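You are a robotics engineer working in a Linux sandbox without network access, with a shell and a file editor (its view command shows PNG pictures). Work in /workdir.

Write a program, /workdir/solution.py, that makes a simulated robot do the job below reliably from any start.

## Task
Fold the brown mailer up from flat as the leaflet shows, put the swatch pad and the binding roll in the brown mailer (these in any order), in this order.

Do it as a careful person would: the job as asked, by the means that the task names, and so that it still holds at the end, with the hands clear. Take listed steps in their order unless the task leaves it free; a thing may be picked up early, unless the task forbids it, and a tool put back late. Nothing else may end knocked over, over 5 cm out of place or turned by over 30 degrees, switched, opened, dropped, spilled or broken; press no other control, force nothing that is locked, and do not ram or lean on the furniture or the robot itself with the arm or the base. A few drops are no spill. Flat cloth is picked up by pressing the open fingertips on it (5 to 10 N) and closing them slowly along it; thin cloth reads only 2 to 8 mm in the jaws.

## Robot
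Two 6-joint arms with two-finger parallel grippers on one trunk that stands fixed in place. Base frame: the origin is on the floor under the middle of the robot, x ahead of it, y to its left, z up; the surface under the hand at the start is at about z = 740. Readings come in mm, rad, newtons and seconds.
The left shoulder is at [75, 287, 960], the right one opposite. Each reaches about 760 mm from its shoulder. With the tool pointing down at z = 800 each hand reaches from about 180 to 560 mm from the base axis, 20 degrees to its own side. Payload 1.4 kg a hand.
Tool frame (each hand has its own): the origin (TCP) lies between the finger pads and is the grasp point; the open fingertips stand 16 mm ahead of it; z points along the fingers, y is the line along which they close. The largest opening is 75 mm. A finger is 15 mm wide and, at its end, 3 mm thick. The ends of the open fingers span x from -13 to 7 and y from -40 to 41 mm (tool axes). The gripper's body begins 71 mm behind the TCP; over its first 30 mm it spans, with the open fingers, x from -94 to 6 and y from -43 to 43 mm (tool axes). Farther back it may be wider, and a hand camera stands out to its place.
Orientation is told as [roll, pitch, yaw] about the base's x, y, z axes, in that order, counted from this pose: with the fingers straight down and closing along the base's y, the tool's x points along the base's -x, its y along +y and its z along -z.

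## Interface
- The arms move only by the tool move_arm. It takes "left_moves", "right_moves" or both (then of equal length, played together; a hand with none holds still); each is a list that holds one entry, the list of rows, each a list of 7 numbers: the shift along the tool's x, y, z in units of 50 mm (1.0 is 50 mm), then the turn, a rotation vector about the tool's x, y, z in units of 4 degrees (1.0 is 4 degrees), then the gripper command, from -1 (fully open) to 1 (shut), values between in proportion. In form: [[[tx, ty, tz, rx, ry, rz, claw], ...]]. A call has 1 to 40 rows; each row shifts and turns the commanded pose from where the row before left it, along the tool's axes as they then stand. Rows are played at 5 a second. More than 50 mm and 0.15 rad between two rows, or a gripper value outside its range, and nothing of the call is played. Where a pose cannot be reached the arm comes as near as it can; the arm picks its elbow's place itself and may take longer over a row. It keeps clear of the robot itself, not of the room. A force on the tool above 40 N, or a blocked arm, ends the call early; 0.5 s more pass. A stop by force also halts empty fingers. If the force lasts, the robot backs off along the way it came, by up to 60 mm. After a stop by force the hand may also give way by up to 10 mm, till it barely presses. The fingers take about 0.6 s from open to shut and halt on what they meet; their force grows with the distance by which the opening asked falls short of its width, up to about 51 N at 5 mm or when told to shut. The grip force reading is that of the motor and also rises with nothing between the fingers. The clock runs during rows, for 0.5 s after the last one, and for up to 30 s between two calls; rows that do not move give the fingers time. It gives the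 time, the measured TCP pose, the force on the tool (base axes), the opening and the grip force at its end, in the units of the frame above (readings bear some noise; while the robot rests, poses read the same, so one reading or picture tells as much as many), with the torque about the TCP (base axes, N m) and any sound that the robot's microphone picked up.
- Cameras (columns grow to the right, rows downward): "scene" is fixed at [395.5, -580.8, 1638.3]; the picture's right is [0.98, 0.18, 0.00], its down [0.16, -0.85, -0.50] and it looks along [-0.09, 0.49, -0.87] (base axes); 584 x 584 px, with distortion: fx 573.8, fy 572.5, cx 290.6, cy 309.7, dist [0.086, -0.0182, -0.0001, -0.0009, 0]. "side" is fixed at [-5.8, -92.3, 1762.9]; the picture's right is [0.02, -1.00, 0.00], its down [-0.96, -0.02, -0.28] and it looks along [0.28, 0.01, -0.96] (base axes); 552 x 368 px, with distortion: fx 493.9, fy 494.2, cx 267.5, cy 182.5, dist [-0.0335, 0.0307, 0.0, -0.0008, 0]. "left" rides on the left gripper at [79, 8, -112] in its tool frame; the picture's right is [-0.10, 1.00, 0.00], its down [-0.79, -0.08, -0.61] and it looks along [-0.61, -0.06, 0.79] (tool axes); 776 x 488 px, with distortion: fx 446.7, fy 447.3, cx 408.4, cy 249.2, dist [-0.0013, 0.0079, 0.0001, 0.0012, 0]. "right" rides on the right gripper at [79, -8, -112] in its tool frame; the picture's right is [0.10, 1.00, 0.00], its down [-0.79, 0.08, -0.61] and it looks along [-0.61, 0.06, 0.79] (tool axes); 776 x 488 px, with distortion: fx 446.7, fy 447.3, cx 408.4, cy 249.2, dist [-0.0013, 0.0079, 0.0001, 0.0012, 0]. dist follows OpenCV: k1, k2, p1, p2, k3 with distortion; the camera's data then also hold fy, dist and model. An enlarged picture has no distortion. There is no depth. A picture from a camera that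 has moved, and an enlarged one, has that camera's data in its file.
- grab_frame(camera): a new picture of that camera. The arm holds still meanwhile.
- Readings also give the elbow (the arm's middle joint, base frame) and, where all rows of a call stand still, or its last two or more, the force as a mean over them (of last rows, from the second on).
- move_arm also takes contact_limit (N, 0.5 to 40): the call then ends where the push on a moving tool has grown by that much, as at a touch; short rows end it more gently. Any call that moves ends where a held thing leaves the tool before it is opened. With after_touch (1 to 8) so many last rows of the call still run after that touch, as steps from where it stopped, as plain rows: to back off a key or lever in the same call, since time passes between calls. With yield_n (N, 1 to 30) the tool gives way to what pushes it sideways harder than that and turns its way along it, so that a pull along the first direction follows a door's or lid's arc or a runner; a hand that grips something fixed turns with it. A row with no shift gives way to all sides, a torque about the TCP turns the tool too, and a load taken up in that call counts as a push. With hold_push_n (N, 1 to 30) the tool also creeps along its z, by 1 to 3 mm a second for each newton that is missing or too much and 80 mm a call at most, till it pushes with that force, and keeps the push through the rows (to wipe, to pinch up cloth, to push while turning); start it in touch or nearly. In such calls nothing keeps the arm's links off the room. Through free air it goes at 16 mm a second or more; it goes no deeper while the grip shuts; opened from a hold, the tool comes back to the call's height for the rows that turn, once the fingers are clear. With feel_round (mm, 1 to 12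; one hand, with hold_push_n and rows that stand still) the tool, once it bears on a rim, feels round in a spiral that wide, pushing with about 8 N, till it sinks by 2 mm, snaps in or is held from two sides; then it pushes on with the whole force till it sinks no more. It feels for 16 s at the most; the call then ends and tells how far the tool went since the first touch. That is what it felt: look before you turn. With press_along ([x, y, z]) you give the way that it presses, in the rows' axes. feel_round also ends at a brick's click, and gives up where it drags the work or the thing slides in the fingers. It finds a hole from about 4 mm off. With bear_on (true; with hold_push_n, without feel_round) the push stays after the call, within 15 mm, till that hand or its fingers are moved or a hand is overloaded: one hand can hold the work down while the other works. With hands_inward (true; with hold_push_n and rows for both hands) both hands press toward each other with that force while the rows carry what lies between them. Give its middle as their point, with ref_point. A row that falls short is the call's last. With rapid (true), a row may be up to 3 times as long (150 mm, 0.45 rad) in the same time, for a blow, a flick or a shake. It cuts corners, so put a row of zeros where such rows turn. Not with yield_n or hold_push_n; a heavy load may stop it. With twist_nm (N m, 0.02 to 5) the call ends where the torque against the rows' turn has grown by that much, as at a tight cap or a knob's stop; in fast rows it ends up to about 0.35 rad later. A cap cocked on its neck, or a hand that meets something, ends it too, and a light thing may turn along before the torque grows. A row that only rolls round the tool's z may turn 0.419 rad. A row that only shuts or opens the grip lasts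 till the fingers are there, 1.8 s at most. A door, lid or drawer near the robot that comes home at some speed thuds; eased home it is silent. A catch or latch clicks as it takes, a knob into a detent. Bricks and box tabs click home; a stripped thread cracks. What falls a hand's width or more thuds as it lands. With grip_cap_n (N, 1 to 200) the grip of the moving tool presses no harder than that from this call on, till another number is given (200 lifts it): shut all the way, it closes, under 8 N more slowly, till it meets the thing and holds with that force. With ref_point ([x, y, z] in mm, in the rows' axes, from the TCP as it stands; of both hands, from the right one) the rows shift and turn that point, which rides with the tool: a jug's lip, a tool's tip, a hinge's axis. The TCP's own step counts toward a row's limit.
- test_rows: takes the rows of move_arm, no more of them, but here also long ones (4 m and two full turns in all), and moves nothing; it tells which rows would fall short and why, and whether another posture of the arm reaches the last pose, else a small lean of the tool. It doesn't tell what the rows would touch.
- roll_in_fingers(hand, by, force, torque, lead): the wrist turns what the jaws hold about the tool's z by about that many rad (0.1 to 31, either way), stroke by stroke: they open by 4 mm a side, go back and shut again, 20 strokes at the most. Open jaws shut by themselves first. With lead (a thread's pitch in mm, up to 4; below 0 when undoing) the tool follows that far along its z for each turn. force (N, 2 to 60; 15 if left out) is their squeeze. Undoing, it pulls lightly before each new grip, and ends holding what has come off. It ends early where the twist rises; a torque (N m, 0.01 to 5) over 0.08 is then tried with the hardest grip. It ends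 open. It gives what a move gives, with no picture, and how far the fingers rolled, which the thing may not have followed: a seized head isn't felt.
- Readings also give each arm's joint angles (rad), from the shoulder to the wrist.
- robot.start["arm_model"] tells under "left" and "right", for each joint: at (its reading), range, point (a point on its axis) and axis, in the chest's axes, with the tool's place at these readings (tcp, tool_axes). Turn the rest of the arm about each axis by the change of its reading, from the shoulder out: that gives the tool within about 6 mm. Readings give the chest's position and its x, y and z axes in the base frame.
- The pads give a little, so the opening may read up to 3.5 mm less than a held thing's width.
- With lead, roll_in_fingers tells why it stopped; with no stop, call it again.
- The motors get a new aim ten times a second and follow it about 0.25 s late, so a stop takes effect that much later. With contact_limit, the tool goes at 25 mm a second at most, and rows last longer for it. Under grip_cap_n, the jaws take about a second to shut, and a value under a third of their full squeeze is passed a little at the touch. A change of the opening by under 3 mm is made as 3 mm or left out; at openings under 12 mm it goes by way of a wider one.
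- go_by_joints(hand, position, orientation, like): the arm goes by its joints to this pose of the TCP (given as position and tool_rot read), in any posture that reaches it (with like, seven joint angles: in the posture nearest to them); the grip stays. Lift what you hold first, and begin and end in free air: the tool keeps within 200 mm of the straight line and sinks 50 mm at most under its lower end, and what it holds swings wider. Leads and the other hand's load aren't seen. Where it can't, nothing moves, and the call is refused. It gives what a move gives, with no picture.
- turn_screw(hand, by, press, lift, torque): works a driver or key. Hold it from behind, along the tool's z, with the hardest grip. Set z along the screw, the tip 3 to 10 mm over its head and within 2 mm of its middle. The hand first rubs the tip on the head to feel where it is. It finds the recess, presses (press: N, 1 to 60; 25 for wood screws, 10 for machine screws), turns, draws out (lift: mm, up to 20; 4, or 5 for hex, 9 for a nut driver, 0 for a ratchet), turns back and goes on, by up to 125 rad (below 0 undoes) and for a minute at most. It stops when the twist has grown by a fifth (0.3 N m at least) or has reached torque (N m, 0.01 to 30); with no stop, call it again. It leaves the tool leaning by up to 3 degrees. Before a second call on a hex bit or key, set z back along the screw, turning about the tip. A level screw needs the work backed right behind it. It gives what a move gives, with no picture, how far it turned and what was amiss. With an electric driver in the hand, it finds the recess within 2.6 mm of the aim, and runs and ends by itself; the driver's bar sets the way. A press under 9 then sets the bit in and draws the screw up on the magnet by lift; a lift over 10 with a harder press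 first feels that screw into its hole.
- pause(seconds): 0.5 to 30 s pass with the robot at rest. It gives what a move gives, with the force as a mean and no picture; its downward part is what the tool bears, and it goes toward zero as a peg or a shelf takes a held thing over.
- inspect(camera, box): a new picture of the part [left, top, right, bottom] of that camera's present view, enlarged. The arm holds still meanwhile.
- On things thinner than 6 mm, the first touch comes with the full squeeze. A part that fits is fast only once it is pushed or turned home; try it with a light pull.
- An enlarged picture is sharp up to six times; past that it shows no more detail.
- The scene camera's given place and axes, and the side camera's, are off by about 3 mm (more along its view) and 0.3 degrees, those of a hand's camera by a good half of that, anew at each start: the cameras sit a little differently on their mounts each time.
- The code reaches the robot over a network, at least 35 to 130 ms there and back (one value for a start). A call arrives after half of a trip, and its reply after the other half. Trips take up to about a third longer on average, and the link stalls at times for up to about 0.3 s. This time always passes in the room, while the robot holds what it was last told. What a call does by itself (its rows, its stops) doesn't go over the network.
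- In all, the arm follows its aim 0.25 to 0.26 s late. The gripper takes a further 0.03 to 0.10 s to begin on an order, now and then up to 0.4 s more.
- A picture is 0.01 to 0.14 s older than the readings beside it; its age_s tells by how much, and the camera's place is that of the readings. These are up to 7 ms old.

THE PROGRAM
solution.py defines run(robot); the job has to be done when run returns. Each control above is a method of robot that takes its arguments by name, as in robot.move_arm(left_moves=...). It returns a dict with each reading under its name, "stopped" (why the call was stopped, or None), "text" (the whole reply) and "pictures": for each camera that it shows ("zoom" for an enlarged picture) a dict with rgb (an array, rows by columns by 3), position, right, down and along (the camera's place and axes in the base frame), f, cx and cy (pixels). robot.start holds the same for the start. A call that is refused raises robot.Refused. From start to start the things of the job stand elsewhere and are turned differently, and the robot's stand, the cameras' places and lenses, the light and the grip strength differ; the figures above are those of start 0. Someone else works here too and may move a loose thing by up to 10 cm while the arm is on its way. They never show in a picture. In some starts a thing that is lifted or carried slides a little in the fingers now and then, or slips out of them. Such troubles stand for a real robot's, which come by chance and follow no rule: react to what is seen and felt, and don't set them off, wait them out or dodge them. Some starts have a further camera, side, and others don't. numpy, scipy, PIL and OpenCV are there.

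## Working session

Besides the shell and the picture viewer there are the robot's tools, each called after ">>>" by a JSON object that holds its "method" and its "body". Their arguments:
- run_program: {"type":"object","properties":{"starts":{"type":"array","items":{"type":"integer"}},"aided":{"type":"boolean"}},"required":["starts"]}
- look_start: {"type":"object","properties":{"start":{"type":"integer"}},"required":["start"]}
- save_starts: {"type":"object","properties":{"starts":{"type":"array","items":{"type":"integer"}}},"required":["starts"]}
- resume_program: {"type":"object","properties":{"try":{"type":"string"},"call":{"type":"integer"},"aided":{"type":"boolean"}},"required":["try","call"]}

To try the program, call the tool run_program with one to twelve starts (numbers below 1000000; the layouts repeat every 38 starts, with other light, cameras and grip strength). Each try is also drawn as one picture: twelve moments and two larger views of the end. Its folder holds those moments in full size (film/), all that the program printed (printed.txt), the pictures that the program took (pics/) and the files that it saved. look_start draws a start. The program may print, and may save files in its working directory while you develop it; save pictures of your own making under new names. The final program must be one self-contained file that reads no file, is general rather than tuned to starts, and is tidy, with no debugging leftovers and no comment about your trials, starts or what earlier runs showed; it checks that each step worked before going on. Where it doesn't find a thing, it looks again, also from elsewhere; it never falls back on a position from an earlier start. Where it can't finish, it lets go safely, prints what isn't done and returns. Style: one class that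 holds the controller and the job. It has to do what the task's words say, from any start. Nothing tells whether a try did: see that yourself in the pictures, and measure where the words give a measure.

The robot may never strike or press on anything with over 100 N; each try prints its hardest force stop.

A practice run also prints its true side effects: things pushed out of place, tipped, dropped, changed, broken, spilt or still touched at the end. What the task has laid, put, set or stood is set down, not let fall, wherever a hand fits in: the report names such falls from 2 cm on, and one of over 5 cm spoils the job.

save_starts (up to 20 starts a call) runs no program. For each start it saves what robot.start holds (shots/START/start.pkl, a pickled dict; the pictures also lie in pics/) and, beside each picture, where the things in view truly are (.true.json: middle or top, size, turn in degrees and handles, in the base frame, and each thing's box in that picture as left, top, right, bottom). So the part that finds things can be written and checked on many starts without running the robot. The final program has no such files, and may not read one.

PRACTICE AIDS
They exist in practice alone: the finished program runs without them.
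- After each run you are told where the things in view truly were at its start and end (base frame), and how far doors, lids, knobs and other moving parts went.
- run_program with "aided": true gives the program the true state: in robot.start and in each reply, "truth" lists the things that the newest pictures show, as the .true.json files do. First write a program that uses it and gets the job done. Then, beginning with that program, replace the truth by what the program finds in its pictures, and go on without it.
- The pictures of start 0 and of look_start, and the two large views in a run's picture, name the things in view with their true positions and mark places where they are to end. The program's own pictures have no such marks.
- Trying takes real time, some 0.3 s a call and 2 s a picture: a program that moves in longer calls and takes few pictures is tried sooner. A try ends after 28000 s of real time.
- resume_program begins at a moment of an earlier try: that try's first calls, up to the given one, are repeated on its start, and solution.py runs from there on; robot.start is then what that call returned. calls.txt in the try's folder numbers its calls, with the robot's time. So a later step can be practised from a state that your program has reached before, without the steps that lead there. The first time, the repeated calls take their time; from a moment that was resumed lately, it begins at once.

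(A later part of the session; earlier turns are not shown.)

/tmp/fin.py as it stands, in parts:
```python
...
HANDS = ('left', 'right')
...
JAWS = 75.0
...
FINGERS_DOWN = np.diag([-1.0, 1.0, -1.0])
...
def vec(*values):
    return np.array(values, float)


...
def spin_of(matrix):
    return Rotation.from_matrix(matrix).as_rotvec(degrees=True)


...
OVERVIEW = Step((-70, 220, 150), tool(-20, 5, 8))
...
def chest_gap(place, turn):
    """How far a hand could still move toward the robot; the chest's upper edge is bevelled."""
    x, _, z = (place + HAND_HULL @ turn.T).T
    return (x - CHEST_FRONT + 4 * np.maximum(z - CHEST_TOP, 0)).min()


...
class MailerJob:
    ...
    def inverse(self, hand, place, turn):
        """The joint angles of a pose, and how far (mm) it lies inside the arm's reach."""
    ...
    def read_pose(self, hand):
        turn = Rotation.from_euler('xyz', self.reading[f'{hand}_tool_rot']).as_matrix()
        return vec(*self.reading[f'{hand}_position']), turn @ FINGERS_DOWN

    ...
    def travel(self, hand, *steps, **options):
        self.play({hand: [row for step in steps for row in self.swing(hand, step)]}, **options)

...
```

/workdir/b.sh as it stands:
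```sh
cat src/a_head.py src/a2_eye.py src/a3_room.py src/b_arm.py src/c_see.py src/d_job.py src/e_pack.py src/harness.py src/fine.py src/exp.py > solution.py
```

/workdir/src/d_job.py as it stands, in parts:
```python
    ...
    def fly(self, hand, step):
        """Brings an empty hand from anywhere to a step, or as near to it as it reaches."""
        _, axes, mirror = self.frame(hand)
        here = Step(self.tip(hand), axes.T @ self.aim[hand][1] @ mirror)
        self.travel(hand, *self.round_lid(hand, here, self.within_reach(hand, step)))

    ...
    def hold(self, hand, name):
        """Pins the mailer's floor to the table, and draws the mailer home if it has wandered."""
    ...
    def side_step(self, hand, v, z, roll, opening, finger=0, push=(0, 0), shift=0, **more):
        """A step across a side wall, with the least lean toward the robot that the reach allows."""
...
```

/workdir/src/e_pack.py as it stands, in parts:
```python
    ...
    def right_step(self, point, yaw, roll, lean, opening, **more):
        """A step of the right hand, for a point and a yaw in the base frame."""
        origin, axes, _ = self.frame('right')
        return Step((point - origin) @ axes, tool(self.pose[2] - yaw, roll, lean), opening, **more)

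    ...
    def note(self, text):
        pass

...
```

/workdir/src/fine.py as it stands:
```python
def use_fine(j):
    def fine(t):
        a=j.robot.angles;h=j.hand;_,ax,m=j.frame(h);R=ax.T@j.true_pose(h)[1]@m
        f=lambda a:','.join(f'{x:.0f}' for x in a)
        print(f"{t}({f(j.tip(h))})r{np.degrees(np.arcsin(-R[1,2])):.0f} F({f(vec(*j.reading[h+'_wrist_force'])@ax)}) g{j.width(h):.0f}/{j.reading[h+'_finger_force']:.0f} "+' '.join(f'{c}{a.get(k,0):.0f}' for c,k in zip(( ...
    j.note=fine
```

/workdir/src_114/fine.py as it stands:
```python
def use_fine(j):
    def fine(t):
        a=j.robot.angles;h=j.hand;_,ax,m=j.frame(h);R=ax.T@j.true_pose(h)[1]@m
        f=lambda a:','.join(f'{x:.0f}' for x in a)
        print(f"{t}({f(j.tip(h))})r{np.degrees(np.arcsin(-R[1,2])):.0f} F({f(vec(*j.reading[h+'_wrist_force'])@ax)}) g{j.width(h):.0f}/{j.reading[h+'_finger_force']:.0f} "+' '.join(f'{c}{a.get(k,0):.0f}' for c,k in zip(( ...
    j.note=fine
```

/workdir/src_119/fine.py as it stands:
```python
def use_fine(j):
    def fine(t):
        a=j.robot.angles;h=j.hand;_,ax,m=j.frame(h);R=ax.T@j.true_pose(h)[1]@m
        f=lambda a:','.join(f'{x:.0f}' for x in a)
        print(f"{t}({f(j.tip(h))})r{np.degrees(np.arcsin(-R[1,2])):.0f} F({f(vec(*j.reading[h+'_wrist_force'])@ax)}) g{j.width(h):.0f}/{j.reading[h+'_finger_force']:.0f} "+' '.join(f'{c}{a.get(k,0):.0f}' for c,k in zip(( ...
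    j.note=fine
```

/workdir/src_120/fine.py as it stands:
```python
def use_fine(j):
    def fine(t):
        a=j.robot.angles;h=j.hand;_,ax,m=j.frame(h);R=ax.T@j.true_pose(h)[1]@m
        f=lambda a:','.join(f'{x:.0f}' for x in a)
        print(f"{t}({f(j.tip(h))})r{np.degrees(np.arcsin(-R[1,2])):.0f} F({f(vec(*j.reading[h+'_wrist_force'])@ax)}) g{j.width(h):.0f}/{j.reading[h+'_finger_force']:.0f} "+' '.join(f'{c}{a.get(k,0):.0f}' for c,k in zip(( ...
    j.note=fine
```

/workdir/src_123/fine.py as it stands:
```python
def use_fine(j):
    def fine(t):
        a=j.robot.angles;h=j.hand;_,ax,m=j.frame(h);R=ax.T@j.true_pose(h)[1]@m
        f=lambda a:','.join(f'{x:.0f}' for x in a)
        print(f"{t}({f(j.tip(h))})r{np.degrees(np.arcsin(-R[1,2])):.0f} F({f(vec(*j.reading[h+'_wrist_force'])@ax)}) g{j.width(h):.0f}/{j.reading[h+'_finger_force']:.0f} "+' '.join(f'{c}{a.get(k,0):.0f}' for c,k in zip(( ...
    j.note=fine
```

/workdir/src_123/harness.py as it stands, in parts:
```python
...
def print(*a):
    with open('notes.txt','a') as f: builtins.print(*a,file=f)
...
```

```bash
cd /workdir && sed -n 286,376p runs/124_start7/notes.txt | cut -c1-150; ls runs/124_start7; cat runs/124_start7/printed.txt | tail -20
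```

```text
== stage 16 at 1083.0
[1094] hold: l(4,37,11) e(2,-1,1) F(-4,0,25) g49/0 front=88 M[-5 -2 -1] 
   saw72 roll [292 -29   0] 0.58 err[2 0 0] z756
   saw72  pad [390 -73 150] 0.52 err[-1 -1 -1] z752
   saw73 roll [290 -31   0] 0.95 err[ 0 -2  0] z756
   saw73  pad [390 -73 150] 0.87 err[-1 -1 -1] z752
[1100] plan 129 [12, (-180, -12, 21), array([300. ,  67.2,  90. ])]: r(-173,301,174) e(0,2,4) F(0,1,-1) g74/0  M[-5 -2 -1] 
   saw74  pad [388 -69 152] 0.83 err[-3  3  1] z752
[1115] at: r(-113,276,17) e(-5,1,5) F(-2,0,-1) g74/0  M[-5 -2 -1] 
[1119] grip: r(-115,281,14) e(-7,5,2) F(0,0,0) g24/21  M[-5 -2 -1] 
[1124] over: r(-171,124,48) e(-8,5,0) F(-2,2,0) g24/21  M[-4 -2 -1] 
[1129] down 9: r(-172,125,14) e(-9,6,5) F(-2,3,10) g24/21  M[-4 -2 -1] 
   saw75  pad [292  85 104] 0.46 err[ 1 19 14] z766 tilt90
== stage 17 at 1136.4
[1140] look76 n106 a0.98 Rbe:82/88: r(-61,217,133) e(-3,2,-2) F(3,-1,1) g0/38   
== stage 18 at 1144.2
[1148] look77 n113 a1.00 Rfe:81/86: r(-53,220,132) e(-4,2,-3) F(0,2,0) g75/0   
== stage 19 at 1151.9
[1153] look78 n206 a0.99 Ro:0/0: r(-75,220,148) e(-4,2,-2) F(-1,1,-1) g75/0   
[1156] look79 n47 a0.95 : r(-12,195,96) e(-7,4,-5) F(3,-1,0) g75/0   
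[1165] rim -1.1: r(-17,200,7) e(-11,12,-2) F(0,11,14) g75/2   
[1166] rim 0.3: r(-17,199,7) e(-11,11,-4) F(2,10,12) g75/1   
[1168] rim 1.3: r(-17,199,7) e(-11,11,-5) F(-3,13,13) g75/2   
[1169] rim 2.6: r(-17,198,8) e(-11,10,-5) F(0,10,10) g75/1   
[1170] lift4: r(-19,190,12) e(-13,2,-6) F(0,7,0) g75/2   
[1171] lift12: r(-19,190,19) e(-13,3,-7) F(1,6,-3) g75/2 Ro=2 Rt=2  
[1172] lift22: r(-18,188,28) e(-12,4,-8) F(0,7,0) g75/2 Rt=6 Ri=5  
[1173] lift31: r(-19,186,37) e(-13,6,-8) F(-1,7,1) g75/2 Rt=10 Ri=9  
[1174] lift38: r(-18,183,43) e(-12,8,-9) F(0,7,0) g75/1 Rt=12 Ri=12  
[1175] lift43: r(-18,179,49) e(-12,8,-8) F(-1,8,1) g75/1 Rt=16 Ri=15  
[1176] lift47: r(-15,152,61) e(-9,-15,0) F(-2,1,0) g75/0 Ro=0 Rt=4 Ri=2  
[1180] held: r(-14,150,62) e(-8,-17,1) F(-1,0,1) g75/0   
[1182] free: r(-12,218,55) e(-6,3,-6) F(2,0,-1) g75/0   
[1190] under -1.5: r(-15,190,25) e(-9,5,-4) F(-3,5,2) g75/0 Rt=6 Ri=4  
[1192] TROUBLE the finger does not get under the side: r(-13,211,26) e(-7,3,-4) F(3,0,-3) g75/0   
[1203] look80 n215 a0.98 : l(-63,215,151) e(-3,-1,1) F(-2,1,0) g50/0   
[1211] hold: l(7,34,12) e(2,-2,2) F(-4,3,24) g50/0  M[ 3 -1  0] 
[1212] look81 n187 a0.99 Ro:5/0: r(-78,222,146) e(-5,3,-4) F(-2,0,-1) g75/0   
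[1216] look82 n37 a0.91 : r(-13,192,94) e(-8,3,-7) F(2,-2,-1) g75/0   
[1224] rim -0.8: r(-18,200,7) e(-12,11,-3) F(-5,15,18) g75/1   
[1225] rim 1.5: r(-18,200,7) e(-12,12,-5) F(0,10,14) g75/1   
[1226] rim 2.8: r(-18,200,7) e(-12,12,-6) F(-1,12,13) g75/1   
[1228] rim 4.0: r(-17,199,8) e(-11,11,-7) F(0,10,10) g75/1   
[1228] lift4: r(-19,189,12) e(-13,1,-7) F(-2,6,0) g75/2   
[1230] lift12: r(-20,187,19) e(-14,0,-7) F(-1,6,1) g75/1 Rt=11 Ri=9  
[1230] lift22: r(-19,183,29) e(-13,-1,-7) F(-2,5,1) g75/1 Rt=16 Ri=13  
[1232] lift31: r(-19,178,39) e(-13,-2,-7) F(-1,5,0) g75/1 Rt=20 Ri=17  
[1232] lift38: r(-19,174,45) e(-13,-1,-7) F(-1,4,1) g75/2 Ro=3 Rt=22  
[1234] lift43: r(-18,167,52) e(-12,-4,-6) F(-2,5,1) g75/1 Rt=29 Ri=21  
[1234] lift47: r(-18,160,58) e(-12,-7,-4) F(-2,3,1) g75/2 Rt=37  
[1239] held: r(-18,160,58) e(-12,-7,-4) F(-1,3,1) g75/1   
[1241] free: r(-14,220,55) e(-8,5,-6) F(2,-1,-1) g75/0 Ro=0 Rt=18 Ri=9  
[1248] under -1.0: r(-16,208,20) e(-10,23,-9) F(-13,20,28) g75/1   
[1250] TROUBLE the finger does not get under the side: r(-15,213,25) e(-9,5,-5) F(-2,1,1) g75/0   
[1261] look83 n184 a0.85 : r(-70,223,148) e(-4,1,-2) F(-1,0,0) g75/0   
[1268] hold: l(4,35,13) e(2,-2,3) F(-4,3,24) g50/0   
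[1269] look84 n152 a0.91 Ro:14/0: r(-75,223,147) e(-4,2,-3) F(3,-1,1) g75/0   
[1273] look85 n28 a0.72 : r(-11,193,95) e(-8,2,-6) F(3,-1,0) g75/0  M[ 0 -4  1] 
[1282] rim -1.2: r(-17,199,8) e(-11,10,-2) F(0,11,14) g75/2  M[ 0 -4  1] 
[1283] rim 0.1: r(-17,198,8) e(-11,10,-3) F(-1,11,12) g75/2  M[ 0 -4  1] 
[1284] rim 1.1: r(-17,198,8) e(-11,10,-4) F(-4,13,13) g75/1  M[ 0 -4  1] 
[1286] rim 2.2: r(-17,198,8) e(-11,10,-5) F(1,10,11) g75/1  M[ 0 -4  1] 
[1286] lift4: r(-17,174,17) e(-11,-14,-1) F(3,1,-2) g75/1 Rt=26 Ri=13 M[ 0 -4  1] 
[1288] lift12: r(-14,168,27) e(-8,-19,1) F(0,2,-1) g75/1 Ro=5 Rt=27 M[ 0 -4  1] 
[1288] lift22: r(-14,164,36) e(-8,-20,1) F(1,0,0) g75/0 Ro=10 M[ 0 -4  1] 
[1290] lift31: r(-15,161,45) e(-9,-19,0) F(4,0,-1) g75/0 Ro=12 M[ 0 -4  1] 
[1290] lift38: r(-15,158,51) e(-9,-17,-1) F(2,1,-2) g75/0 Ro=14 Rt=30 Ri=14 M[ 0 -4  1] 
[1292] lift43: r(-15,155,54) e(-9,-16,-2) F(-2,2,-2) g75/0 Ro=16 M[ 0 -4  1] 
[1296] held: r(-15,154,55) e(-9,-17,-2) F(-1,1,0) g75/0  M[ 0 -4  1] 
[1298] free: r(-14,219,54) e(-8,4,-7) F(1,-1,-2) g75/0 Ro=4 Rt=18 Ri=9 M[ 0 -4  1] 
[1306] TROUBLE a move ended early (stopped in row 10 (right hand): the force on the tool passed its limit at 43 N (the readings are from after the sto
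[1318] look86 n202 a0.98 : l(-58,221,151) e(-1,-1,1) F(-1,0,0) g50/0   
[1325] slid: l(8,34,11) e(1,-1,1) F(-6,3,16) g50/0  M[ 4 -2  0] 
[1327] TROUBLE a move ended early (stopped in row 2 (left hand): the force on the tool passed its limit at 40 N (the readings are from after the stop)
[1334] look87 n185 a0.84 : r(-51,231,151) e(1,0,1) F(-3,2,-1) g75/0   
[1343] hold: l(14,32,13) e(3,-1,3) F(-6,3,26) g50/0  M[ 7 -3  0] 
[1344] look88 n165 a0.92 Ro:17/3: r(-78,218,149) e(-1,0,-1) F(4,-2,0) g75/0   H(-7,2,27) 
[1346] look89 n28 a0.78 : r(-1,191,99) e(0,0,-1) F(-2,2,0) g75/0  M[-1 -4  2] 
[1356] rim -0.8: r(-9,184,11) e(-4,-4,1) F(-2,10,9) g75/2  M[-1 -4  2] 
[1357] lift4: r(-6,166,20) e(-2,-22,5) F(0,2,0) g75/1 Ro=5 Rt=26 Ri=13 M[-1 -4  2] 
[1358] lift12: r(-5,161,30) e(-1,-26,7) F(-3,1,0) g75/0 Ro=10 M[-1 -4  2] 
[1359] lift22: r(-5,159,38) e(-1,-25,5) F(0,1,-1) g75/0 Ro=13 M[-1 -4  2] 
[1360] lift31: r(-6,158,46) e(-1,-22,5) F(-1,1,-2) g75/0 Ro=15 M[-1 -4  2] 
[1361] lift38: r(-6,155,53) e(-1,-20,4) F(-2,2,-2) g75/0 Ro=17 Rt=28 M[-1 -4  2] 
[1362] lift43: r(-6,151,58) e(-2,-20,5) F(0,2,-2) g75/1 Ro=19 M[-1 -4  2] 
[1367] held: r(-6,151,58) e(-1,-20,5) F(0,1,-2) g75/0  M[-1 -4  2] 
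[1368] free: r(-5,217,62) e(0,1,1) F(1,-1,0) g75/0 Ro=7 Rt=18 Ri=9 M[-1 -4  2] 
[1378] under -1.4: r(-6,180,32) e(-2,-5,3) F(1,0,2) g75/0  M[ 0 -4  2] 
[1382] up: r(-4,75,107) e(0,1,0) F(-3,4,1) g75/0 Rfe=88 Ro=74 Rt=45 Ri=15 M[ 0 -4  2] 
[1393] look90 n154 a0.94 Ro:42/40: r(-77,214,152) e(-1,1,2) F(-1,0,0) g75/0 Ro=40 Rt=25 Ri=9  
== stage 20 at 1392.7
calls.txt
film
film.png
log.pkl
notes.txt
pics
printed.txt
solution.py
states.pkl
```

```bash
cd /workdir && awk '$0 ~ /10[89][0-9]\.|11[0-3][0-9]\./' runs/124_start7/calls.txt | cut -c1-220 | head -60; head -5 runs/124_start7/calls.txt
```

```text
601 1080.0 s move_arm
602 1081.0 s move_arm
603 1082.2 s move_arm
604 1083.0 s move_arm
605 1083.1 s grab_frame
606 1086.0 s move_arm
607 1087.7 s move_arm
608 1089.5 s move_arm
609 1090.9 s move_arm
610 1091.7 s move_arm
611 1092.5 s move_arm
612 1093.2 s move_arm
613 1094.4 s move_arm
614 1096.9 s move_arm
615 1096.9 s grab_frame
616 1100.5 s move_arm
617 1100.6 s grab_frame
618 1112.8 s move_arm
619 1112.9 s grab_frame
620 1115.3 s move_arm
621 1118.7 s move_arm
622 1120.1 s move_arm
623 1124.0 s move_arm
624 1124.9 s move_arm
625 1125.9 s move_arm
626 1126.7 s move_arm
627 1127.5 s move_arm
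628 1128.2 s move_arm
629 1129.0 s move_arm
630 1130.6 s move_arm
631 1132.2 s move_arm
632 1133.5 s move_arm
633 1133.5 s grab_frame
634 1136.4 s move_arm
635 1137.3 s move_arm
636 1139.9 s move_arm
1 8.1 s move_arm
2 8.2 s grab_frame
3 8.3 s grab_frame
4 9.8 s move_arm
5 9.9 s grab_frame
```

```bash
cd /workdir && cat off.py; cat t98.py; cat smoke.py; cat s.sh st.sh
```

```text
import sys,pickle,glob,time
src=''.join(open('src/'+f).read() for f in('a_head.py','a2_eye.py','a3_room.py','b_arm.py','c_see.py','d_job.py','e_pack.py'));exec(src)
from mont import mont
from PIL import Image
np.set_printoptions(precision=1,suppress=True,linewidth=200)
h=open('src/harness.py').read();exec(h[h.index('def plain'):h.index('class Spy')])
def rundir(r=None):
    R=str(r).split('_')
    return glob.glob(f'runs/{int(R[0]):03d}_'+('start'+R[1] if R[1:] else '*'))[0] if r else sorted(glob.glob('runs/*'))[-1]
def load(r=None):
    d=rundir(r);return pickle.load(open(d+'/log.pkl','rb')),pickle.load(open(d+'/states.pkl','rb'))
def job(state):
    j=MailerJob.__new__(MailerJob);j.__dict__.update(unplain(plain(state)));return j
def shot_of(e): return e['posture'],view_of(e['pic'])._replace(position=e['mount'][0],axes=e['mount'][1])
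def view_at(e): return view_of(e['pic'])._replace(position=e['view'][0],axes=e['view'][1])
def draw(img,view,pose,angles,col=(0,255,0),all_=False):
    img=np.ascontiguousarray(img)
    if all_:
        T,S=placed(pose,angles);P=np.einsum('nij,nj->ni',T[EDGE_PANEL],EDGE_POINT+UP*1.4)+S[EDGE_PANEL]
    else:
        ch,fl=outline(view,pose,angles);P=carried(pose,angles,ch,fl)
    for p in project(view,P):
        if abs(p).max()<3000: cv2.circle(img,(int(p[0]*8),int(p[1]*8)),10,col,-1,cv2.LINE_AA,3)
    return img
def show(ims,n=3,w=520,tags=None):
    ims=[cv2.resize(m,(w,int(w*m.shape[0]/m.shape[1])),interpolation=cv2.INTER_AREA) for m in ims]
    Image.fromarray(mont(ims,n,None,tags or [str(i) for i in range(len(ims))])).save('v/a.png')
import sys,pickle,numpy as np,cv2
from off import *
L=pickle.load(open(f'runs/{sys.argv[1]}/log.pkl','rb'))
ims=[]
for i in map(int,sys.argv[2:]):
    ims.append(cv2.resize(L[i]['pic']['rgb'],None,fx=.7,fy=.7)); print(i,L[i]['view'][0],L[i]['pose'])
cv2.imwrite('v/a.png',np.hstack(ims)[...,::-1])
"""smoke.py run stage: runs solution.py against a kinematic fake from that checkpoint; prints the call to resume from"""
import sys,pickle,glob,os,runpy,numpy as np,cv2
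from scipy.spatial.transform import Rotation
R=sys.argv[1].split('_');d=os.path.abspath(glob.glob(f'runs/{int(R[0]):03d}_'+('start'+R[1] if R[1:] else '*'))[0]);S=pickle.load(open(d+'/states.pkl','rb'))[int(sys.argv[2])]
pics=pickle.load(open('shots/25/start.pkl','rb'))['pictures'];FD=np.diag([-1.,1,-1])
class Fake:
    class Refused(Exception): pass
    def __init__(s):
        s.P={h:(p,(S['order'][h]['v'] if isinstance(S['order'][h],dict) else S['order'][h])[1]) for h,p in zip(('left','right'),S['_pos'])};s.g=dict(S['opening']);s.t=S['_clock'];s.start=s.rep()
        if s.t==0: s.start=pickle.load(open('/workdir/shots/25/start.pkl','rb'))
    def rep(s):
        r={'stopped':None,'clock':s.t,'text':'','pictures':{}}
        for h in s.P: r.update({h+'_position':s.P[h][0],h+'_tool_rot':Rotation.from_matrix(s.P[h][1]@FD).as_euler('xyz'),h+'_grip_width':max(s.g[h],9),h+'_finger_force':10,h+'_wrist_force':(0,0,0),h+'_moment':(0,0,0)})
        return r
    def move_arm(s,**k):
        for h in s.P:
            for r in k.get(h+'_moves',[[]])[0]:
                r=np.array(r);assert np.linalg.norm(r[:3])<=1 and np.linalg.norm(r[3:6])*4<=8.59
                p,R=s.P[h];s.P[h]=p+R@r[:3]*50,R@cv2.Rodrigues(np.radians(r[3:6]*4))[0];s.g[h]=(1-r[6])*37.5
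        s.t+=.7+.2*max(len(v[0]) for n,v in k.items() if 'moves' in n);return s.rep()
    def pause(s,seconds): s.t+=seconds;return s.rep()
    def grab_frame(s,camera):
        p=dict(pics[camera if camera in pics else 'scene'])
        if camera in s.P: m=S['mount'][camera];x,R=s.P[camera];A=m[1]@R.T;p.update(position=x+R@m[0],right=A[0],down=A[1],along=A[2])
        return {'pictures':{camera:p},'text':'','stopped':None,'clock':s.t}
os.makedirs('/tmp/smoke',exist_ok=True);os.chdir('/tmp/smoke');open('notes.txt','w').close()
f=Fake();runpy.run_path('/workdir/solution.py')['run'](f);t=open('notes.txt').read()
print(t[t.index('EXC'):][:400] if 'EXC' in t else f'ok {f.t-S["_clock"]:.0f} s, {len(t)} chars')
print('resume',os.path.basename(d),[l.split()[:2] for l in open(d+'/calls.txt') if abs(float(l.split()[1])-S['_clock'])<.7])
#!/bin/bash
# s.sh RUN: troubles and stages
for d in runs/$1*; do echo "## $d $(tail -c 300 $d/printed.txt | tr '\n' ' ' | cut -c1-150)"; grep -E "TROUBLE|EXC|== stage" $d/notes.txt | sed -E 's/ e\([^)]*\)//; s/\(the readings are from after the stop\); the commanded pose is now the measured one//; s/the force on the tool passed its limit//; s/a move ended early//; s/the crease of the (.*) panel does not stay folded.*/\1 not folded/; s/TROUBLE //; s/ F\([^)]*\)//' | awk '/== stage/{st=$3;t=$5;next}{print "  s" st " " substr($0,1,130)} END{print "  last stage " st " at " t}' | awk '{k=$1 $3 $4 $5 $6 $7; if(k==p){n++; if(n<3) print} else {if(n>2) print "   ... x" n; n=1; print}; p=k}'; done
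#!/bin/bash
# st.sh RUN_START FIRST LAST [exclude-regex]: notes of these stages
awk -v a=$2 -v b=$3 '/== stage/{s=$3} s>=a&&s<=b' runs/$1/notes.txt | grep -v -E "${4:-^$}" | sed -E 's/ e\([^)]*\)//; s/leg \[[^]]*\] \[[^]]*\]/leg/; s/ +/ /g' | cut -c1-${W:-110}
```

```bash
cd /workdir && python3 smoke.py 124_7 16 | tail -1; cat > src/exp.py <<'E'
LAST=16
def setup(j):
    old=j.send
    def send(orders,options):
        r=old(orders,options)
        for h in orders:
            p,R=j.read_pose(h);o=j.order[h]
            print('   send',h,len(orders[h]),f"{j.reading['clock']:.1f}",'read-order',(p-o.place).round(1),spin_of(o.turn.T@R).round(1),'at',p.round(),'q',np.round(j.reading[h+'_joint angles'],2),'gap',round(min(chest_gap(x.place,x.turn) for x in orders[h])),'room',round(min(j.inverse(h,x.place,x.turn)[1] for x in orders[h])), [l for l in j.reading['text'].split('\n') if ':' not in l[:22]])
        return r
    j.send=send
E
sh b.sh
```

```text
resume 124_start7 [['604', '1083.0'], ['605', '1083.1']]
```

>>> {"method": "resume_program", "body": {"try": "124_start7", "call": 605, "aided": true}}

```text
start 7: the program ran to its end; ended at 1130 s after 28 calls; force stops 0; side effects: mailer is still touched; mailer left inner is still touched; picture: runs/125_start7/film.png
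truly, at the start (base frame, mm): brown mailer middle [434.0, 243.0, 741.0], turned -45.0 degrees; swatch pad middle [412.0, -35.0, 752.0], turned -41.0 degrees; brown mailer inside top [437.0, 246.0, 743.0], turned -45.0 degrees; binding roll middle [292.0, -22.0, 756.0], turned -62.0 degrees; brown mailer left front ear middle [278.0, 268.0, 741.0], turned to -0.0 degrees (shut 90.0, open 0.0); brown mailer front wall middle [369.0, 177.0, 741.0], turned to 0.0 degrees (shut 90.0, open 0.0); brown mailer left outer wall middle [340.0, 336.0, 741.0], turned to 0.0 degrees (shut 90.0, open 0.0); brown mailer left wall top middle [317.0, 359.0, 741.0], turned to 0.0 degrees (shut 90.0, open 0.0); brown mailer left inner wall middle [294.0, 381.0, 741.0], turned to 0.0 degrees (shut 90.0, open 0.0); tray middle [389.0, -235.0, 767.0], turned -90.0 degrees; brown mailer left back ear middle [408.0, 398.0, 741.0], turned to 0.0 degrees (shut 90.0, open 0.0); brown mailer back wall middle [500.0, 309.0, 741.0], turned to -0.0 degrees (shut 90.0, open 0.0); cloth middle [380.0, -579.0, 741.0], its own corners [[245.0, -392.0, 741.0], [246.0, -752.0, 742.0], [506.0, -761.0, 741.0], [506.0, -401.0, 741.0]], 100% lying open; brown mailer right front ear middle [461.0, 87.0, 741.0], turned to -0.0 degrees (shut 90.0, open 0.0); green tag middle [555.0, -420.0, 780.0], turned -90.0 degrees; brown mailer right outer wall middle [528.0, 149.0, 741.0], turned to 0.0 degrees (shut 90.0, open 0.0)
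truly, at the end (base frame, mm): brown mailer middle [422.0, 229.0, 741.0], turned -76.0 degrees; swatch pad middle [287.0, 73.0, 752.0], turned 93.0 degrees; brown mailer inside top [426.0, 230.0, 743.0], turned -76.0 degrees; binding roll middle [295.0, -18.0, 756.0], turned -53.0 degrees; brown mailer left inner wall middle [399.0, 322.0, 772.0], turned to 98.6 degrees (shut 90.0, open 0.0); brown mailer left outer wall middle [397.0, 329.0, 771.0], turned to 89.6 degrees (shut 90.0, open 0.0); brown mailer left back ear middle [433.0, 335.0, 770.0], turned to 89.5 degrees (shut 90.0, open 0.0); brown mailer left front ear middle [363.0, 317.0, 770.0], turned to 89.5 degrees (shut 90.0, open 0.0); brown mailer left wall top middle [398.0, 326.0, 800.0], turned to 80.6 degrees (shut 90.0, open 0.0); brown mailer front wall middle [359.0, 213.0, 770.0], turned to 87.8 degrees (shut 90.0, open 0.0); brown mailer back wall middle [485.0, 244.0, 771.0], turned to 88.0 degrees (shut 90.0, open 0.0); brown mailer lid middle [489.0, 245.0, 862.0], turned to -1.0 degrees (shut 90.0, open 0.0); brown mailer right back ear middle [482.0, 140.0, 770.0], turned to 88.2 degrees (shut 90.0, open 0.0); brown mailer right front ear middle [411.0, 121.0, 770.0], turned to 86.3 degrees (shut 90.0, open 0.0); brown mailer left lid wing middle [462.0, 355.0, 864.0], turned to 1.7 degrees (shut 90.0, open 0.0); brown mailer right outer wall middle [454.0, 100.0, 742.0], turned to 0.1 degrees (shut 90.0, open 0.0)
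truly, parts that move: brown mailer left front ear turns from 90 (shut) to 0 (open) degrees: -0 at the start, -28.1 to 158.7 on the way, 89.5 at the end; brown mailer front wall turns from 90 (shut) to 0 (open) degrees: 0 at the start, 0 to 146.9 on the way, 87.8 at the end; brown mailer left outer wall turns from 90 (shut) to 0 (open) degrees: 0 at the start, 0 to 90.5 on the way, 89.6 at the end; brown mailer left wall top turns from 90 (shut) to 0 (open) degrees: 0 at the start, 0 to 112 on the way, 80.6 at the end; brown mailer left inner wall turns from 90 (shut) to 0 (open) degrees: 0 at the start, -0.1 to 111.9 on the way, 98.6 at the end; brown mailer left back ear turns from 90 (shut) to 0 (open) degrees: 0 at the start, -52.3 to 156.7 on the way, 89.5 at the end; brown mailer back wall turns from 90 (shut) to 0 (open) degrees: -0 at the start, -0.1 to 152.9 on the way, 88 at the end; brown mailer right front ear turns from 90 (shut) to 0 (open) degrees: -0 at the start, -28.1 to 150.5 on the way, 86.3 at the end
```

```bash
cd /workdir && cut -c1-260 runs/125_start7/notes.txt | head -50
```

```text
resumed /workdir/runs/124_start7/states.pkl 16
== stage 16 at 1084.2
   send right 9 1086.8 read-order [-4.3 -2.7 -9.3] [-0.5  2.6 -0.4] at [401. 176. 846.] q [1.  0.8 0.  1.3 0.2 1.6 0. ] gap 126 room 56 ["right joints allow a turn about the tool's z of: [1.92, -2.094]"]
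   send right 5 1088.4 read-order [-1.4 -0.  -1. ] [ 0.4  2.7 -0.5] at [410.  11. 908.] q [0.7 0.9 0.  0.8 1.3 1.5 0.1] gap 162 room 33 ["right joints allow a turn about the tool's z of: [1.92, -2.094]"]
   send left 5 1090.0 read-order [-4.9 -1.2 -1.8] [ 0.   1.8 -0.1] at [383. 269. 831.] q [ 0.1  0.1  0.   2.4  0.1  1.6 -0. ] gap 77 room 127 ["left joints allow a turn about the tool's z of: [2.094, -2.094]"]
   send left 4 1091.4 read-order [-8.8  0.1 -2.3] [-0.1  1.9 -0.3] at [410. 268. 758.] q [ 0.1  0.4  0.   2.4 -0.2  1.6 -0. ] gap 79 room 128 ["left joints allow a turn about the tool's z of: [2.094, -2.094]"]
   send left 1 1092.2 read-order [-8.8 -0.2 -2.4] [-0.1  2.  -0.3] at [410. 268. 755.] q [ 0.1  0.5  0.   2.4 -0.2  1.6 -0. ] gap 99 room 136 ["left joints allow a turn about the tool's z of: [2.094, -2.094]"]
   send left 1 1092.9 read-order [-7.6 -0.3 -2.6] [-0.1  1.8 -0.3] at [411. 268. 752.] q [ 0.1  0.5  0.   2.4 -0.2  1.6 -0. ] gap 99 room 136 ["left joints allow a turn about the tool's z of: [2.094, -2.094]"]
   send left 1 1093.7 read-order [-6.7 -0.6 -0.8] [-0.1  1.6 -0.2] at [412. 268. 751.] q [ 0.1  0.5  0.   2.4 -0.2  1.6 -0. ] gap 99 room 135 ["left joints allow a turn about the tool's z of: [2.094, -2.094]"]
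   send left 3 1094.9 read-order [26.3 -2.8 13.6] [-0.2 -6.5  0.7] at [408. 267. 748.] q [ 0.1  0.5  0.   2.4 -0.3  1.6 -0. ] gap 71 room 128 ["left joints allow a turn about the tool's z of: [2.094, -2.094]"]
[1095] hold: l(3,36,12) e(2,-1,2) F(-3,1,25) g49/0 Lfe=90 front=88 Lo=90 Lt=80 Li=99 Lbe=90 back=88 Rfe=86 Lw=2 Rbe=88 M[-6 -3 -1] 
   send right 9 1097.3 read-order [-0.6 -2.8  3.3] [-1.8  1.6 -1.5] at [352. -94. 887.] q [ 0.8  0.8  0.   1.3  1.4  1.9 -0.7] gap 142 room 34 ["right joints allow a turn about the tool's z of: [2.967, -1.222]"]
   saw0 roll [292 -29   0] 0.59 err[2 0 0] z756
   saw0  pad [390 -73 150] 0.51 err[-1 -1 -1] z752
   send right 13 1100.8 read-order [ 1.4 -1.7  3.8] [ 2.1  2.2 -0.2] at [335. -94. 929.] q [0.5 0.6 0.  1.3 1.4 1.5 0.5] gap 136 room 34 ["right joints allow a turn about the tool's z of: [1.571, -2.618]"]
   saw1 roll [290 -31   0] 0.95 err[ 0 -2  0] z756
   saw1  pad [390 -73 150] 0.87 err[-1 -1 -1] z752
[1101] plan 129 [12, (-180, -12, 21), array([300. ,  67.2,  90. ])]: r(-173,301,174) e(0,2,4) F(1,1,0) g74/0  M[-6 -3  0] 
   send right 6 1109.0 read-order [-2.8 -4.9  1.8] [ 2.4  1.1 -1.5] at [372. -50. 854.] q [0.7 0.6 0.  1.6 0.9 1.8 1.1] gap 176 room 53 ["right joints allow a turn about the tool's z of: [0.873, -3.316]"]
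   saw2  pad [390 -69 152] 0.83 err[-1  3  1] z752
   send right 8 1111.4 read-order [-5.5 -6.6  2.2] [ 2.2  1.3 -1.3] at [383. -55. 771.] q [0.7 0.9 0.  1.4 1.  1.9 1.1] gap 110 room 80 ["right joints allow a turn about the tool's z of: [0.873, -3.316]"]
[1111] at: r(-113,281,15) e(-7,5,3) F(-2,1,1) g74/0  M[-6 -3 -1] 
   send right 4 1113.6 read-order [-4.6 -6.9  1.2] [ 2.2  1.  -1.1] at [384. -55. 770.] q [0.7 0.9 0.  1.4 1.  1.9 1.1] gap 110 room 87 ["right joints allow a turn about the tool's z of: [0.873, -3.316]"]
[1114] grip: r(-112,281,14) e(-7,6,2) F(0,0,0) g55/22  M[-6 -3 -1] 
   send right 4 1115.0 read-order [-4.  -5.8  0.3] [ 2.3  1.  -1.2] at [385. -54. 811.] q [0.7 0.8 0.  1.3 1.1 1.9 1.1] gap 110 room 79 ["right joints allow a turn about the tool's z of: [0.873, -3.316]"]
   send right 16 1119.2 read-order [-6.  -5.4 -0.6] [-2.1  1.9  0.1] at [286.  82. 807.] q [ 1.   0.8  0.   1.4  0.7  1.4 -0.6] gap 62 room 80 ["right joints allow a turn about the tool's z of: [2.618, -1.396]"]
[1119] over: r(-171,123,48) e(-8,4,0) F(-2,3,0) g53/25  M[-6 -3 -1] 
   send right 2 1120.1 read-order [-6.1 -7.4  0.7] [-2.   1.9  0. ] at [286.  80. 788.] q [ 1.   0.8  0.   1.5  0.7  1.4 -0.6] gap 58 room 96 ["right joints allow a turn about the tool's z of: [2.618, -1.396]"]
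   send right 2 1121.1 read-order [-6.4 -7.6  1.9] [-2.   1.9  0.2] at [286.  80. 782.] q [ 1.   0.8  0.   1.5  0.7  1.4 -0.6] gap 57 room 99 ["right joints allow a turn about the tool's z of: [2.618, -1.396]"]
   send right 1 1121.9 read-order [-6.8 -7.5  3.6] [-2.   1.9  0. ] at [286.  80. 780.] q [ 1.   0.8  0.   1.5  0.7  1.4 -0.6] gap 57 room 100 ["right joints allow a turn about the tool's z of: [2.618, -1.396]"]
   send right 1 1122.7 read-order [-6.7 -7.6  5.7] [-2.   1.9  0. ] at [286.  80. 780.] q [ 1.   0.8  0.   1.5  0.7  1.4 -0.6] gap 57 room 100 ["right joints allow a turn about the tool's z of: [2.618, -1.396]"]
[1123] down 15: r(-172,125,20) e(-9,6,6) F(-1,0,10) g53/25  M[-6 -3 -1] 
   send right 4 1124.2 read-order [-7.4 -8.4  1.2] [-2.1  2.   0. ] at [285.  79. 775.] q [ 1.   0.8  0.   1.5  0.7  1.4 -0.6] gap 57 room 100 ["right joints allow a turn about the tool's z of: [2.618, -1.396]"]
   send right 5 1125.8 read-order [-6.  -7.4 -1.9] [-2.1  2.1  0.1] at [287.  80. 839.] q [ 1.   0.7  0.   1.4  0.8  1.4 -0.6] gap 57 room 86 ["right joints allow a turn about the tool's z of: [2.618, -1.396]"]
   send right 1 1126.6 read-order [-3.4 -4.8 -0.6] [-2.1  2.   0.1] at [290.  70. 863.] q [ 1.   0.7  0.   1.4  0.9  1.4 -0.6] gap 82 room 88 ["right joints allow a turn about the tool's z of: [2.793, -1.396]"]
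   saw3  pad [292  63  92] 0.88 err[ 4 -3  1] z752
   send right 8 1129.5 read-order [-0.9 -2.4 -2.8] [ 0.1  2.7 -0.5] at [410.   8. 906.] q [0.7 0.9 0.  0.9 1.2 1.5 0.1] gap 99 room 33 ["right joints allow a turn about the tool's z of: [1.92, -2.094]"]
== stage 17 at 1129.5
```

```bash
cd /workdir && grep -E "look|brush|TROUBLE|== stage" runs/124_start7/notes.txt | sed -E 's/F\(.*//' | cut -c1-100 | awk '/ r\(|brush|TROUBLE|stage/' | sed -n 1,90p
```

```text
== stage 0 at 0.0
== stage 1 at 71.9
== stage 2 at 154.2
[193] TROUBLE the crease of the front panel does not stay folded: l(-74,225,151) e(0,1,1) 
== stage 3 at 240.8
[287] TROUBLE the crease of the back panel does not stay folded: l(-72,220,151) e(-1,0,1) 
== stage 4 at 353.2
== stage 5 at 395.4
== stage 6 at 459.9
[471] look46 n92 a0.95 front:16/17: r(-72,220,151) e(0,0,1) 
[504] look47 n161 a0.98 front:60/60: r(-68,227,136) e(0,0,1) 
== stage 7 at 508.2
[526] look48 n155 a0.98 front:60/60: r(-72,223,134) e(0,-1,-1) 
[571] look49 n128 a0.95 front:88/88: r(-69,225,135) e(0,-1,0) 
== stage 8 at 575.0
[578] look50 n113 a0.92 Rbe:-26/-28: r(-65,215,135) e(0,-1,0) 
[586] look51 n85 a0.87 : r(50,156,133) e(0,-1,-1) 
[625] look52 n85 a0.81 Rbe:88/89: r(-66,214,135) e(-1,-2,0) 
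== stage 9 at 628.9
[632] look53 n118 a0.94 Rfe:-13/-13: r(-70,226,134) e(-1,0,-1) 
[679] look54 n99 a0.97 Rfe:94/90: r(-68,226,133) e(-1,0,-2) 
== stage 10 at 683.0
== stage 11 at 759.8
== stage 12 at 811.5
== stage 13 at 848.6
== stage 14 at 883.5
== stage 15 at 934.9
[976] brush: l(15,86,43) e(30,-10,19) 
[1010] TROUBLE the tabs of the left side do not click home: l(-72,222,149) e(-2,2,-1) 
== stage 16 at 1083.0
== stage 17 at 1136.4
[1140] look76 n106 a0.98 Rbe:82/88: r(-61,217,133) e(-3,2,-2) 
== stage 18 at 1144.2
[1148] look77 n113 a1.00 Rfe:81/86: r(-53,220,132) e(-4,2,-3) 
== stage 19 at 1151.9
[1153] look78 n206 a0.99 Ro:0/0: r(-75,220,148) e(-4,2,-2) 
[1156] look79 n47 a0.95 : r(-12,195,96) e(-7,4,-5) 
[1192] TROUBLE the finger does not get under the side: r(-13,211,26) e(-7,3,-4) 
[1212] look81 n187 a0.99 Ro:5/0: r(-78,222,146) e(-5,3,-4) 
[1216] look82 n37 a0.91 : r(-13,192,94) e(-8,3,-7) 
[1250] TROUBLE the finger does not get under the side: r(-15,213,25) e(-9,5,-5) 
[1261] look83 n184 a0.85 : r(-70,223,148) e(-4,1,-2) 
[1269] look84 n152 a0.91 Ro:14/0: r(-75,223,147) e(-4,2,-3) 
[1273] look85 n28 a0.72 : r(-11,193,95) e(-8,2,-6) 
[1306] TROUBLE a move ended early (stopped in row 10 (right hand): the force on the tool passed its 
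[1327] TROUBLE a move ended early (stopped in row 2 (left hand): the force on the tool passed its li
[1334] look87 n185 a0.84 : r(-51,231,151) e(1,0,1) 
[1344] look88 n165 a0.92 Ro:17/3: r(-78,218,149) e(-1,0,-1) 
[1346] look89 n28 a0.78 : r(-1,191,99) e(0,0,-1) 
[1393] look90 n154 a0.94 Ro:42/40: r(-77,214,152) e(-1,1,2) 
== stage 20 at 1392.7
[1395] look91 n145 a0.91 : r(-71,221,151) e(-1,2,1) 
[1445] TROUBLE a move ended early (stopped in row 1 (left hand): the force on the tool passed its li
[1467] look93 n149 a0.94 : r(-73,217,148) e(-1,0,-2) 
[1513] look94 n166 a0.95 : r(-72,217,149) e(-1,-1,-1) 
== stage 21 at 1513.4
[1528] look96 n209 a0.99 : r(-72,219,147) e(1,1,-3) 
== stage 22 at 1528.0
== stage 23 at 1557.5
[1614] TROUBLE something is in the way: r(-144,-13,24) e(-1,-3,12) 
[1635] TROUBLE the binding roll is not to be seen: r(-76,291,168) e(2,0,-2) 
[1662] TROUBLE the hand does not get over the swatch pad: r(-207,111,96) e(-1,0,0) 
[1681] TROUBLE the binding roll is not to be seen: r(-92,284,130) e(0,-1,0) 
[1686] look120 n222 a0.99 : r(-101,239,148) e(-1,0,-2) 
[1720] TROUBLE the swatch pad is out of reach: r(-123,202,103) e(1,0,-2) 
[1750] TROUBLE the binding roll is not to be seen: r(-91,288,126) e(1,2,-4) 
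[1806] TROUBLE the swatch pad is out of reach: r(-123,204,102) e(1,1,-3) 
[1833] TROUBLE the binding roll is not to be seen: r(-90,286,130) e(1,0,0) 
[1838] look142 n224 a0.99 : r(-101,241,149) e(2,0,-1) 
[1874] TROUBLE the hand does not get over the swatch pad: r(-119,208,96) e(2,0,0) 
[1894] TROUBLE the binding roll is not to be seen: r(-89,285,127) e(3,0,-3) 
[1943] TROUBLE the swatch pad is out of reach: r(-123,202,103) e(1,0,-3) 
[1972] TROUBLE the binding roll is not to be seen: r(-86,282,129) e(4,-4,-1) 
[1976] look163 n222 a0.99 : r(-101,239,149) e(1,-1,-1) 
[2009] TROUBLE the swatch pad is out of reach: r(-122,202,104) e(2,-1,-1) 
[2034] TROUBLE the binding roll is not to be seen: r(-90,285,128) e(2,-1,-2) 
[2072] TROUBLE the swatch pad is out of reach: r(-121,203,102) e(3,0,-4) 
[2098] TROUBLE the binding roll is not to be seen: r(-86,285,130) e(4,-1,0) 
[2103] look183 n225 a0.99 : r(-99,241,148) e(4,1,-2) 
[2165] TROUBLE the swatch pad is out of reach: r(-129,195,104) e(3,0,-1) 
[2190] TROUBLE the binding roll is not to be seen: r(-87,286,129) e(5,0,-1) 
[2227] TROUBLE the swatch pad is out of reach: r(-118,204,103) e(6,1,-2) 
[2252] TROUBLE the binding roll is not to be seen: r(-87,285,129) e(4,-1,-1) 
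```

```bash
cd /workdir && cat > src/exp.py <<'E'
LAST=15
def setup(j):
    def rep(t):
        for h in HANDS:
            p,R=j.read_pose(h);o=j.order[h]
            print(t,h,f"{j.reading['clock']:.1f}",(p-o.place).round(1),spin_of(o.turn.T@R).round(1),j.reading[h+'_wrist_force'])
    j.hold('left','right side')
    rep('held')
    r=j.robot.test_rows(right_moves=[[[0,0,0,0,0,0,-1]]]);print(r['text'][:700],[k for k in r])
    r=j.robot.test_rows(right_moves=[[[-20,0,0,0,0,0,-1]]]);print(r['text'][:900])
    for k in range(2):
        j.fly('right',OVERVIEW);rep('park')
        o=j.order['right']
        j.reading=j.robot.go_by_joints(hand='right',position=o.place.tolist(),orientation=Rotation.from_matrix(o.turn@FINGERS_DOWN).as_euler('xyz').tolist(),like=j.reading['right_joint angles'])
        print(j.reading['text'][:300].replace('\n','|'));rep('joints')
        j.travel('right',j.side_step('right',225,90,12,JAWS,1));j.note('side');rep('side')
        j.travel('right',j.right_step(vec(390,-70,800),-30,-12,12,JAWS));j.note('pad');rep('pad')
E
sh b.sh
```

```text
(no output)
```

>>> {"method": "resume_program", "body": {"try": "124_start7", "call": 605, "aided": false}}

```text
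start 7: the program ran to its end; ended at 1108 s after 19 calls; force stops 0; side effects: mailer is still touched; mailer left inner is still touched; picture: runs/126_start7/film.png
truly, at the start (base frame, mm): brown mailer middle [434.0, 243.0, 741.0], turned -45.0 degrees; swatch pad middle [412.0, -35.0, 752.0], turned -41.0 degrees; brown mailer inside top [437.0, 246.0, 743.0], turned -45.0 degrees; binding roll middle [292.0, -22.0, 756.0], turned -62.0 degrees; brown mailer left front ear middle [278.0, 268.0, 741.0], turned to -0.0 degrees (shut 90.0, open 0.0); brown mailer front wall middle [369.0, 177.0, 741.0], turned to 0.0 degrees (shut 90.0, open 0.0); brown mailer left outer wall middle [340.0, 336.0, 741.0], turned to 0.0 degrees (shut 90.0, open 0.0); brown mailer left wall top middle [317.0, 359.0, 741.0], turned to 0.0 degrees (shut 90.0, open 0.0); brown mailer left inner wall middle [294.0, 381.0, 741.0], turned to 0.0 degrees (shut 90.0, open 0.0); tray middle [389.0, -235.0, 767.0], turned -90.0 degrees; brown mailer left back ear middle [408.0, 398.0, 741.0], turned to 0.0 degrees (shut 90.0, open 0.0); brown mailer back wall middle [500.0, 309.0, 741.0], turned to -0.0 degrees (shut 90.0, open 0.0); cloth middle [380.0, -579.0, 741.0], its own corners [[245.0, -392.0, 741.0], [246.0, -752.0, 742.0], [506.0, -761.0, 741.0], [506.0, -401.0, 741.0]], 100% lying open; brown mailer right front ear middle [461.0, 87.0, 741.0], turned to -0.0 degrees (shut 90.0, open 0.0); green tag middle [555.0, -420.0, 780.0], turned -90.0 degrees; brown mailer right outer wall middle [528.0, 149.0, 741.0], turned to 0.0 degrees (shut 90.0, open 0.0)
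truly, at the end (base frame, mm): brown mailer middle [423.0, 228.0, 741.0], turned -76.0 degrees; swatch pad middle [394.0, -61.0, 752.0], turned -27.0 degrees; brown mailer inside top [427.0, 229.0, 743.0], turned -76.0 degrees; binding roll middle [292.0, -22.0, 756.0], turned -62.0 degrees; brown mailer left inner wall middle [399.0, 322.0, 772.0], turned to 98.6 degrees (shut 90.0, open 0.0); brown mailer left outer wall middle [398.0, 329.0, 771.0], turned to 89.6 degrees (shut 90.0, open 0.0); brown mailer left front ear middle [363.0, 317.0, 770.0], turned to 89.5 degrees (shut 90.0, open 0.0); brown mailer left wall top middle [398.0, 326.0, 800.0], turned to 80.6 degrees (shut 90.0, open 0.0); brown mailer front wall middle [360.0, 213.0, 770.0], turned to 87.7 degrees (shut 90.0, open 0.0); brown mailer back wall middle [486.0, 244.0, 771.0], turned to 88.0 degrees (shut 90.0, open 0.0); brown mailer lid middle [490.0, 245.0, 862.0], turned to -1.0 degrees (shut 90.0, open 0.0); brown mailer right inner wall middle [471.0, 38.0, 742.0], turned to -0.1 degrees (shut 90.0, open 0.0); brown mailer right back ear middle [483.0, 140.0, 770.0], turned to 88.2 degrees (shut 90.0, open 0.0); brown mailer right front ear middle [412.0, 121.0, 770.0], turned to 86.3 degrees (shut 90.0, open 0.0); brown mailer left lid wing middle [462.0, 355.0, 864.0], turned to 1.7 degrees (shut 90.0, open 0.0); brown mailer right wall top middle [463.0, 69.0, 742.0], turned to -0.1 degrees (shut 90.0, open 0.0)
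truly, parts that move: brown mailer left front ear turns from 90 (shut) to 0 (open) degrees: -0 at the start, -0 to 89.5 on the way, 89.5 at the end; brown mailer front wall turns from 90 (shut) to 0 (open) degrees: 0 at the start, 0 to 87.7 on the way, 87.7 at the end; brown mailer left outer wall turns from 90 (shut) to 0 (open) degrees: 0 at the start, 0 to 89.6 on the way, 89.6 at the end; brown mailer left wall top turns from 90 (shut) to 0 (open) degrees: 0 at the start, 0 to 80.6 on the way, 80.6 at the end; brown mailer left inner wall turns from 90 (shut) to 0 (open) degrees: 0 at the start, 0 to 98.7 on the way, 98.6 at the end; brown mailer left back ear turns from 90 (shut) to 0 (open) degrees: 0 at the start, 0 to 0 on the way, 0 at the end; brown mailer back wall turns from 90 (shut) to 0 (open) degrees: -0 at the start, -0 to 88 on the way, 88 at the end; brown mailer right front ear turns from 90 (shut) to 0 (open) degrees: -0 at the start, -0 to 86.3 on the way, 86.3 at the end
```

```bash
cd /workdir && cut -c1-700 runs/126_start7/notes.txt | head -60
```

```text
resumed /workdir/runs/125_start7/states.pkl 16
[1095] hold: l(3,35,11) e(1,-2,2) F(-4,2,26) g49/0 Lfe=90 front=84 Lo=90 Lt=80 Li=99 Lbe=90 back=88 Rfe=86 Lw=2 lid=-2 Rbe=88  
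held left 1094.8 [26.1 -3.4 13. ] [-0.3 -6.1  0.7] [-4.4, 0.6, 26.1]
held right 1094.8 [-0.8 -0.7 -1.2] [ 0.5  2.6 -0.8] [-0.6, 0.0, -0.8]
every row is in reach ['stopped', 'text', 'every row is in reach', 'pictures']
right hand would fall short: row 1 (row 1: joint 4 at its end (1 is at the shoulder); short by 976.0 mm and 0.0 rad; no clear posture reaches the last pose from here)
park left 1095.7 [26.2 -3.4 13.1] [-0.3 -6.1  0.7] [-2.8, 0.6, 25.6]
park right 1095.7 [-0.8 -0.7 -1.2] [ 0.5  2.6 -0.8] [-1.3, -0.2, -0.1]
clock: 1096.5|left_position: [408.3, 266.6, 747.0]|left_tool_rot: [0.028, -0.544, -0.13]|left_wrist_force: [-4.0, 1.0, 26.5]|left_moment: [0.0, 0.22, -0.17]|left_grip_width: 49.0|left_finger_force: 0.0|left_joint angles: [0.105, 0.469, 0.0, 2.402, -0.274, 1.587, -0.021]|left_elbow: [199.0, 284.8, 11
joints left 1096.5 [26.3 -3.4 13. ] [-0.3 -6.1  0.7] [-4.0, 1.0, 26.5]
joints right 1096.5 [-0.1 -0.  -1. ] [ 0.3  0.4 -0.3] [2.0, 1.7, 0.3]
[1098] side: r(-5,188,100) e(-1,0,-1) F(3,-1,-1) g74/0   
side left 1098.2 [26.3 -3.4 13.1] [-0.3 -6.1  0.7] [-3.4, 1.6, 25.8]
side right 1098.2 [-0.5  0.2 -0.8] [0.  0.3 0. ] [2.6, 1.8, -1.0]
[1100] pad: r(-107,276,61) e(-1,1,1) F(0,0,0) g74/0   
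pad left 1100.5 [26.4 -3.4 13.1] [-0.3 -6.1  0.7] [-4.1, 1.3, 25.9]
pad right 1100.5 [-0.8 -1.4  0.5] [ 0.   0.1 -0.2] [-0.1, -0.3, -0.3]
park left 1102.9 [26.4 -3.5 13.1] [-0.3 -6.1  0.7] [-3.6, 1.1, 25.3]
park right 1102.9 [ 1.4 -1.  -0. ] [ 0.  -0.3  0.2] [2.2, 0.7, -0.1]
clock: 1103.7|left_position: [408.5, 266.6, 747.1]|left_tool_rot: [0.028, -0.544, -0.13]|left_wrist_force: [-3.7, 0.2, 25.2]|left_moment: [-0.02, 0.16, -0.13]|left_grip_width: 48.9|left_finger_force: 0.0|left_joint angles: [0.105, 0.469, 0.0, 2.402, -0.276, 1.585, -0.021]|left_elbow: [199.0, 284.8, 
joints left 1103.7 [26.5 -3.4 13.1] [-0.3 -6.1  0.7] [-3.7, 0.2, 25.2]
joints right 1103.7 [ 0.4 -0.2  0.1] [ 0.  -0.2  0.1] [1.2, 0.9, 0.0]
[1105] side: r(-5,189,100) e(-1,1,-1) F(2,-1,-1) g74/0   
side left 1105.3 [26.5 -3.4 13.1] [-0.3 -6.3  0.6] [-4.5, 2.7, 26.5]
side right 1105.3 [-0.3 -1.1 -1. ] [-0.1  0.2 -0.3] [1.7, 1.4, -1.0]
[1108] pad: r(-106,272,62) e(0,-2,2) F(-4,2,0) g74/0   
pad left 1107.5 [26.6 -3.4 13.1] [-0.3 -6.3  0.6] [-3.5, 1.3, 26.1]
pad right 1107.5 [-0.1  2.2  1.8] [-0.3 -0.  -0.2] [-3.2, -3.0, 0.3]
== stage 16 at 1107.5
```

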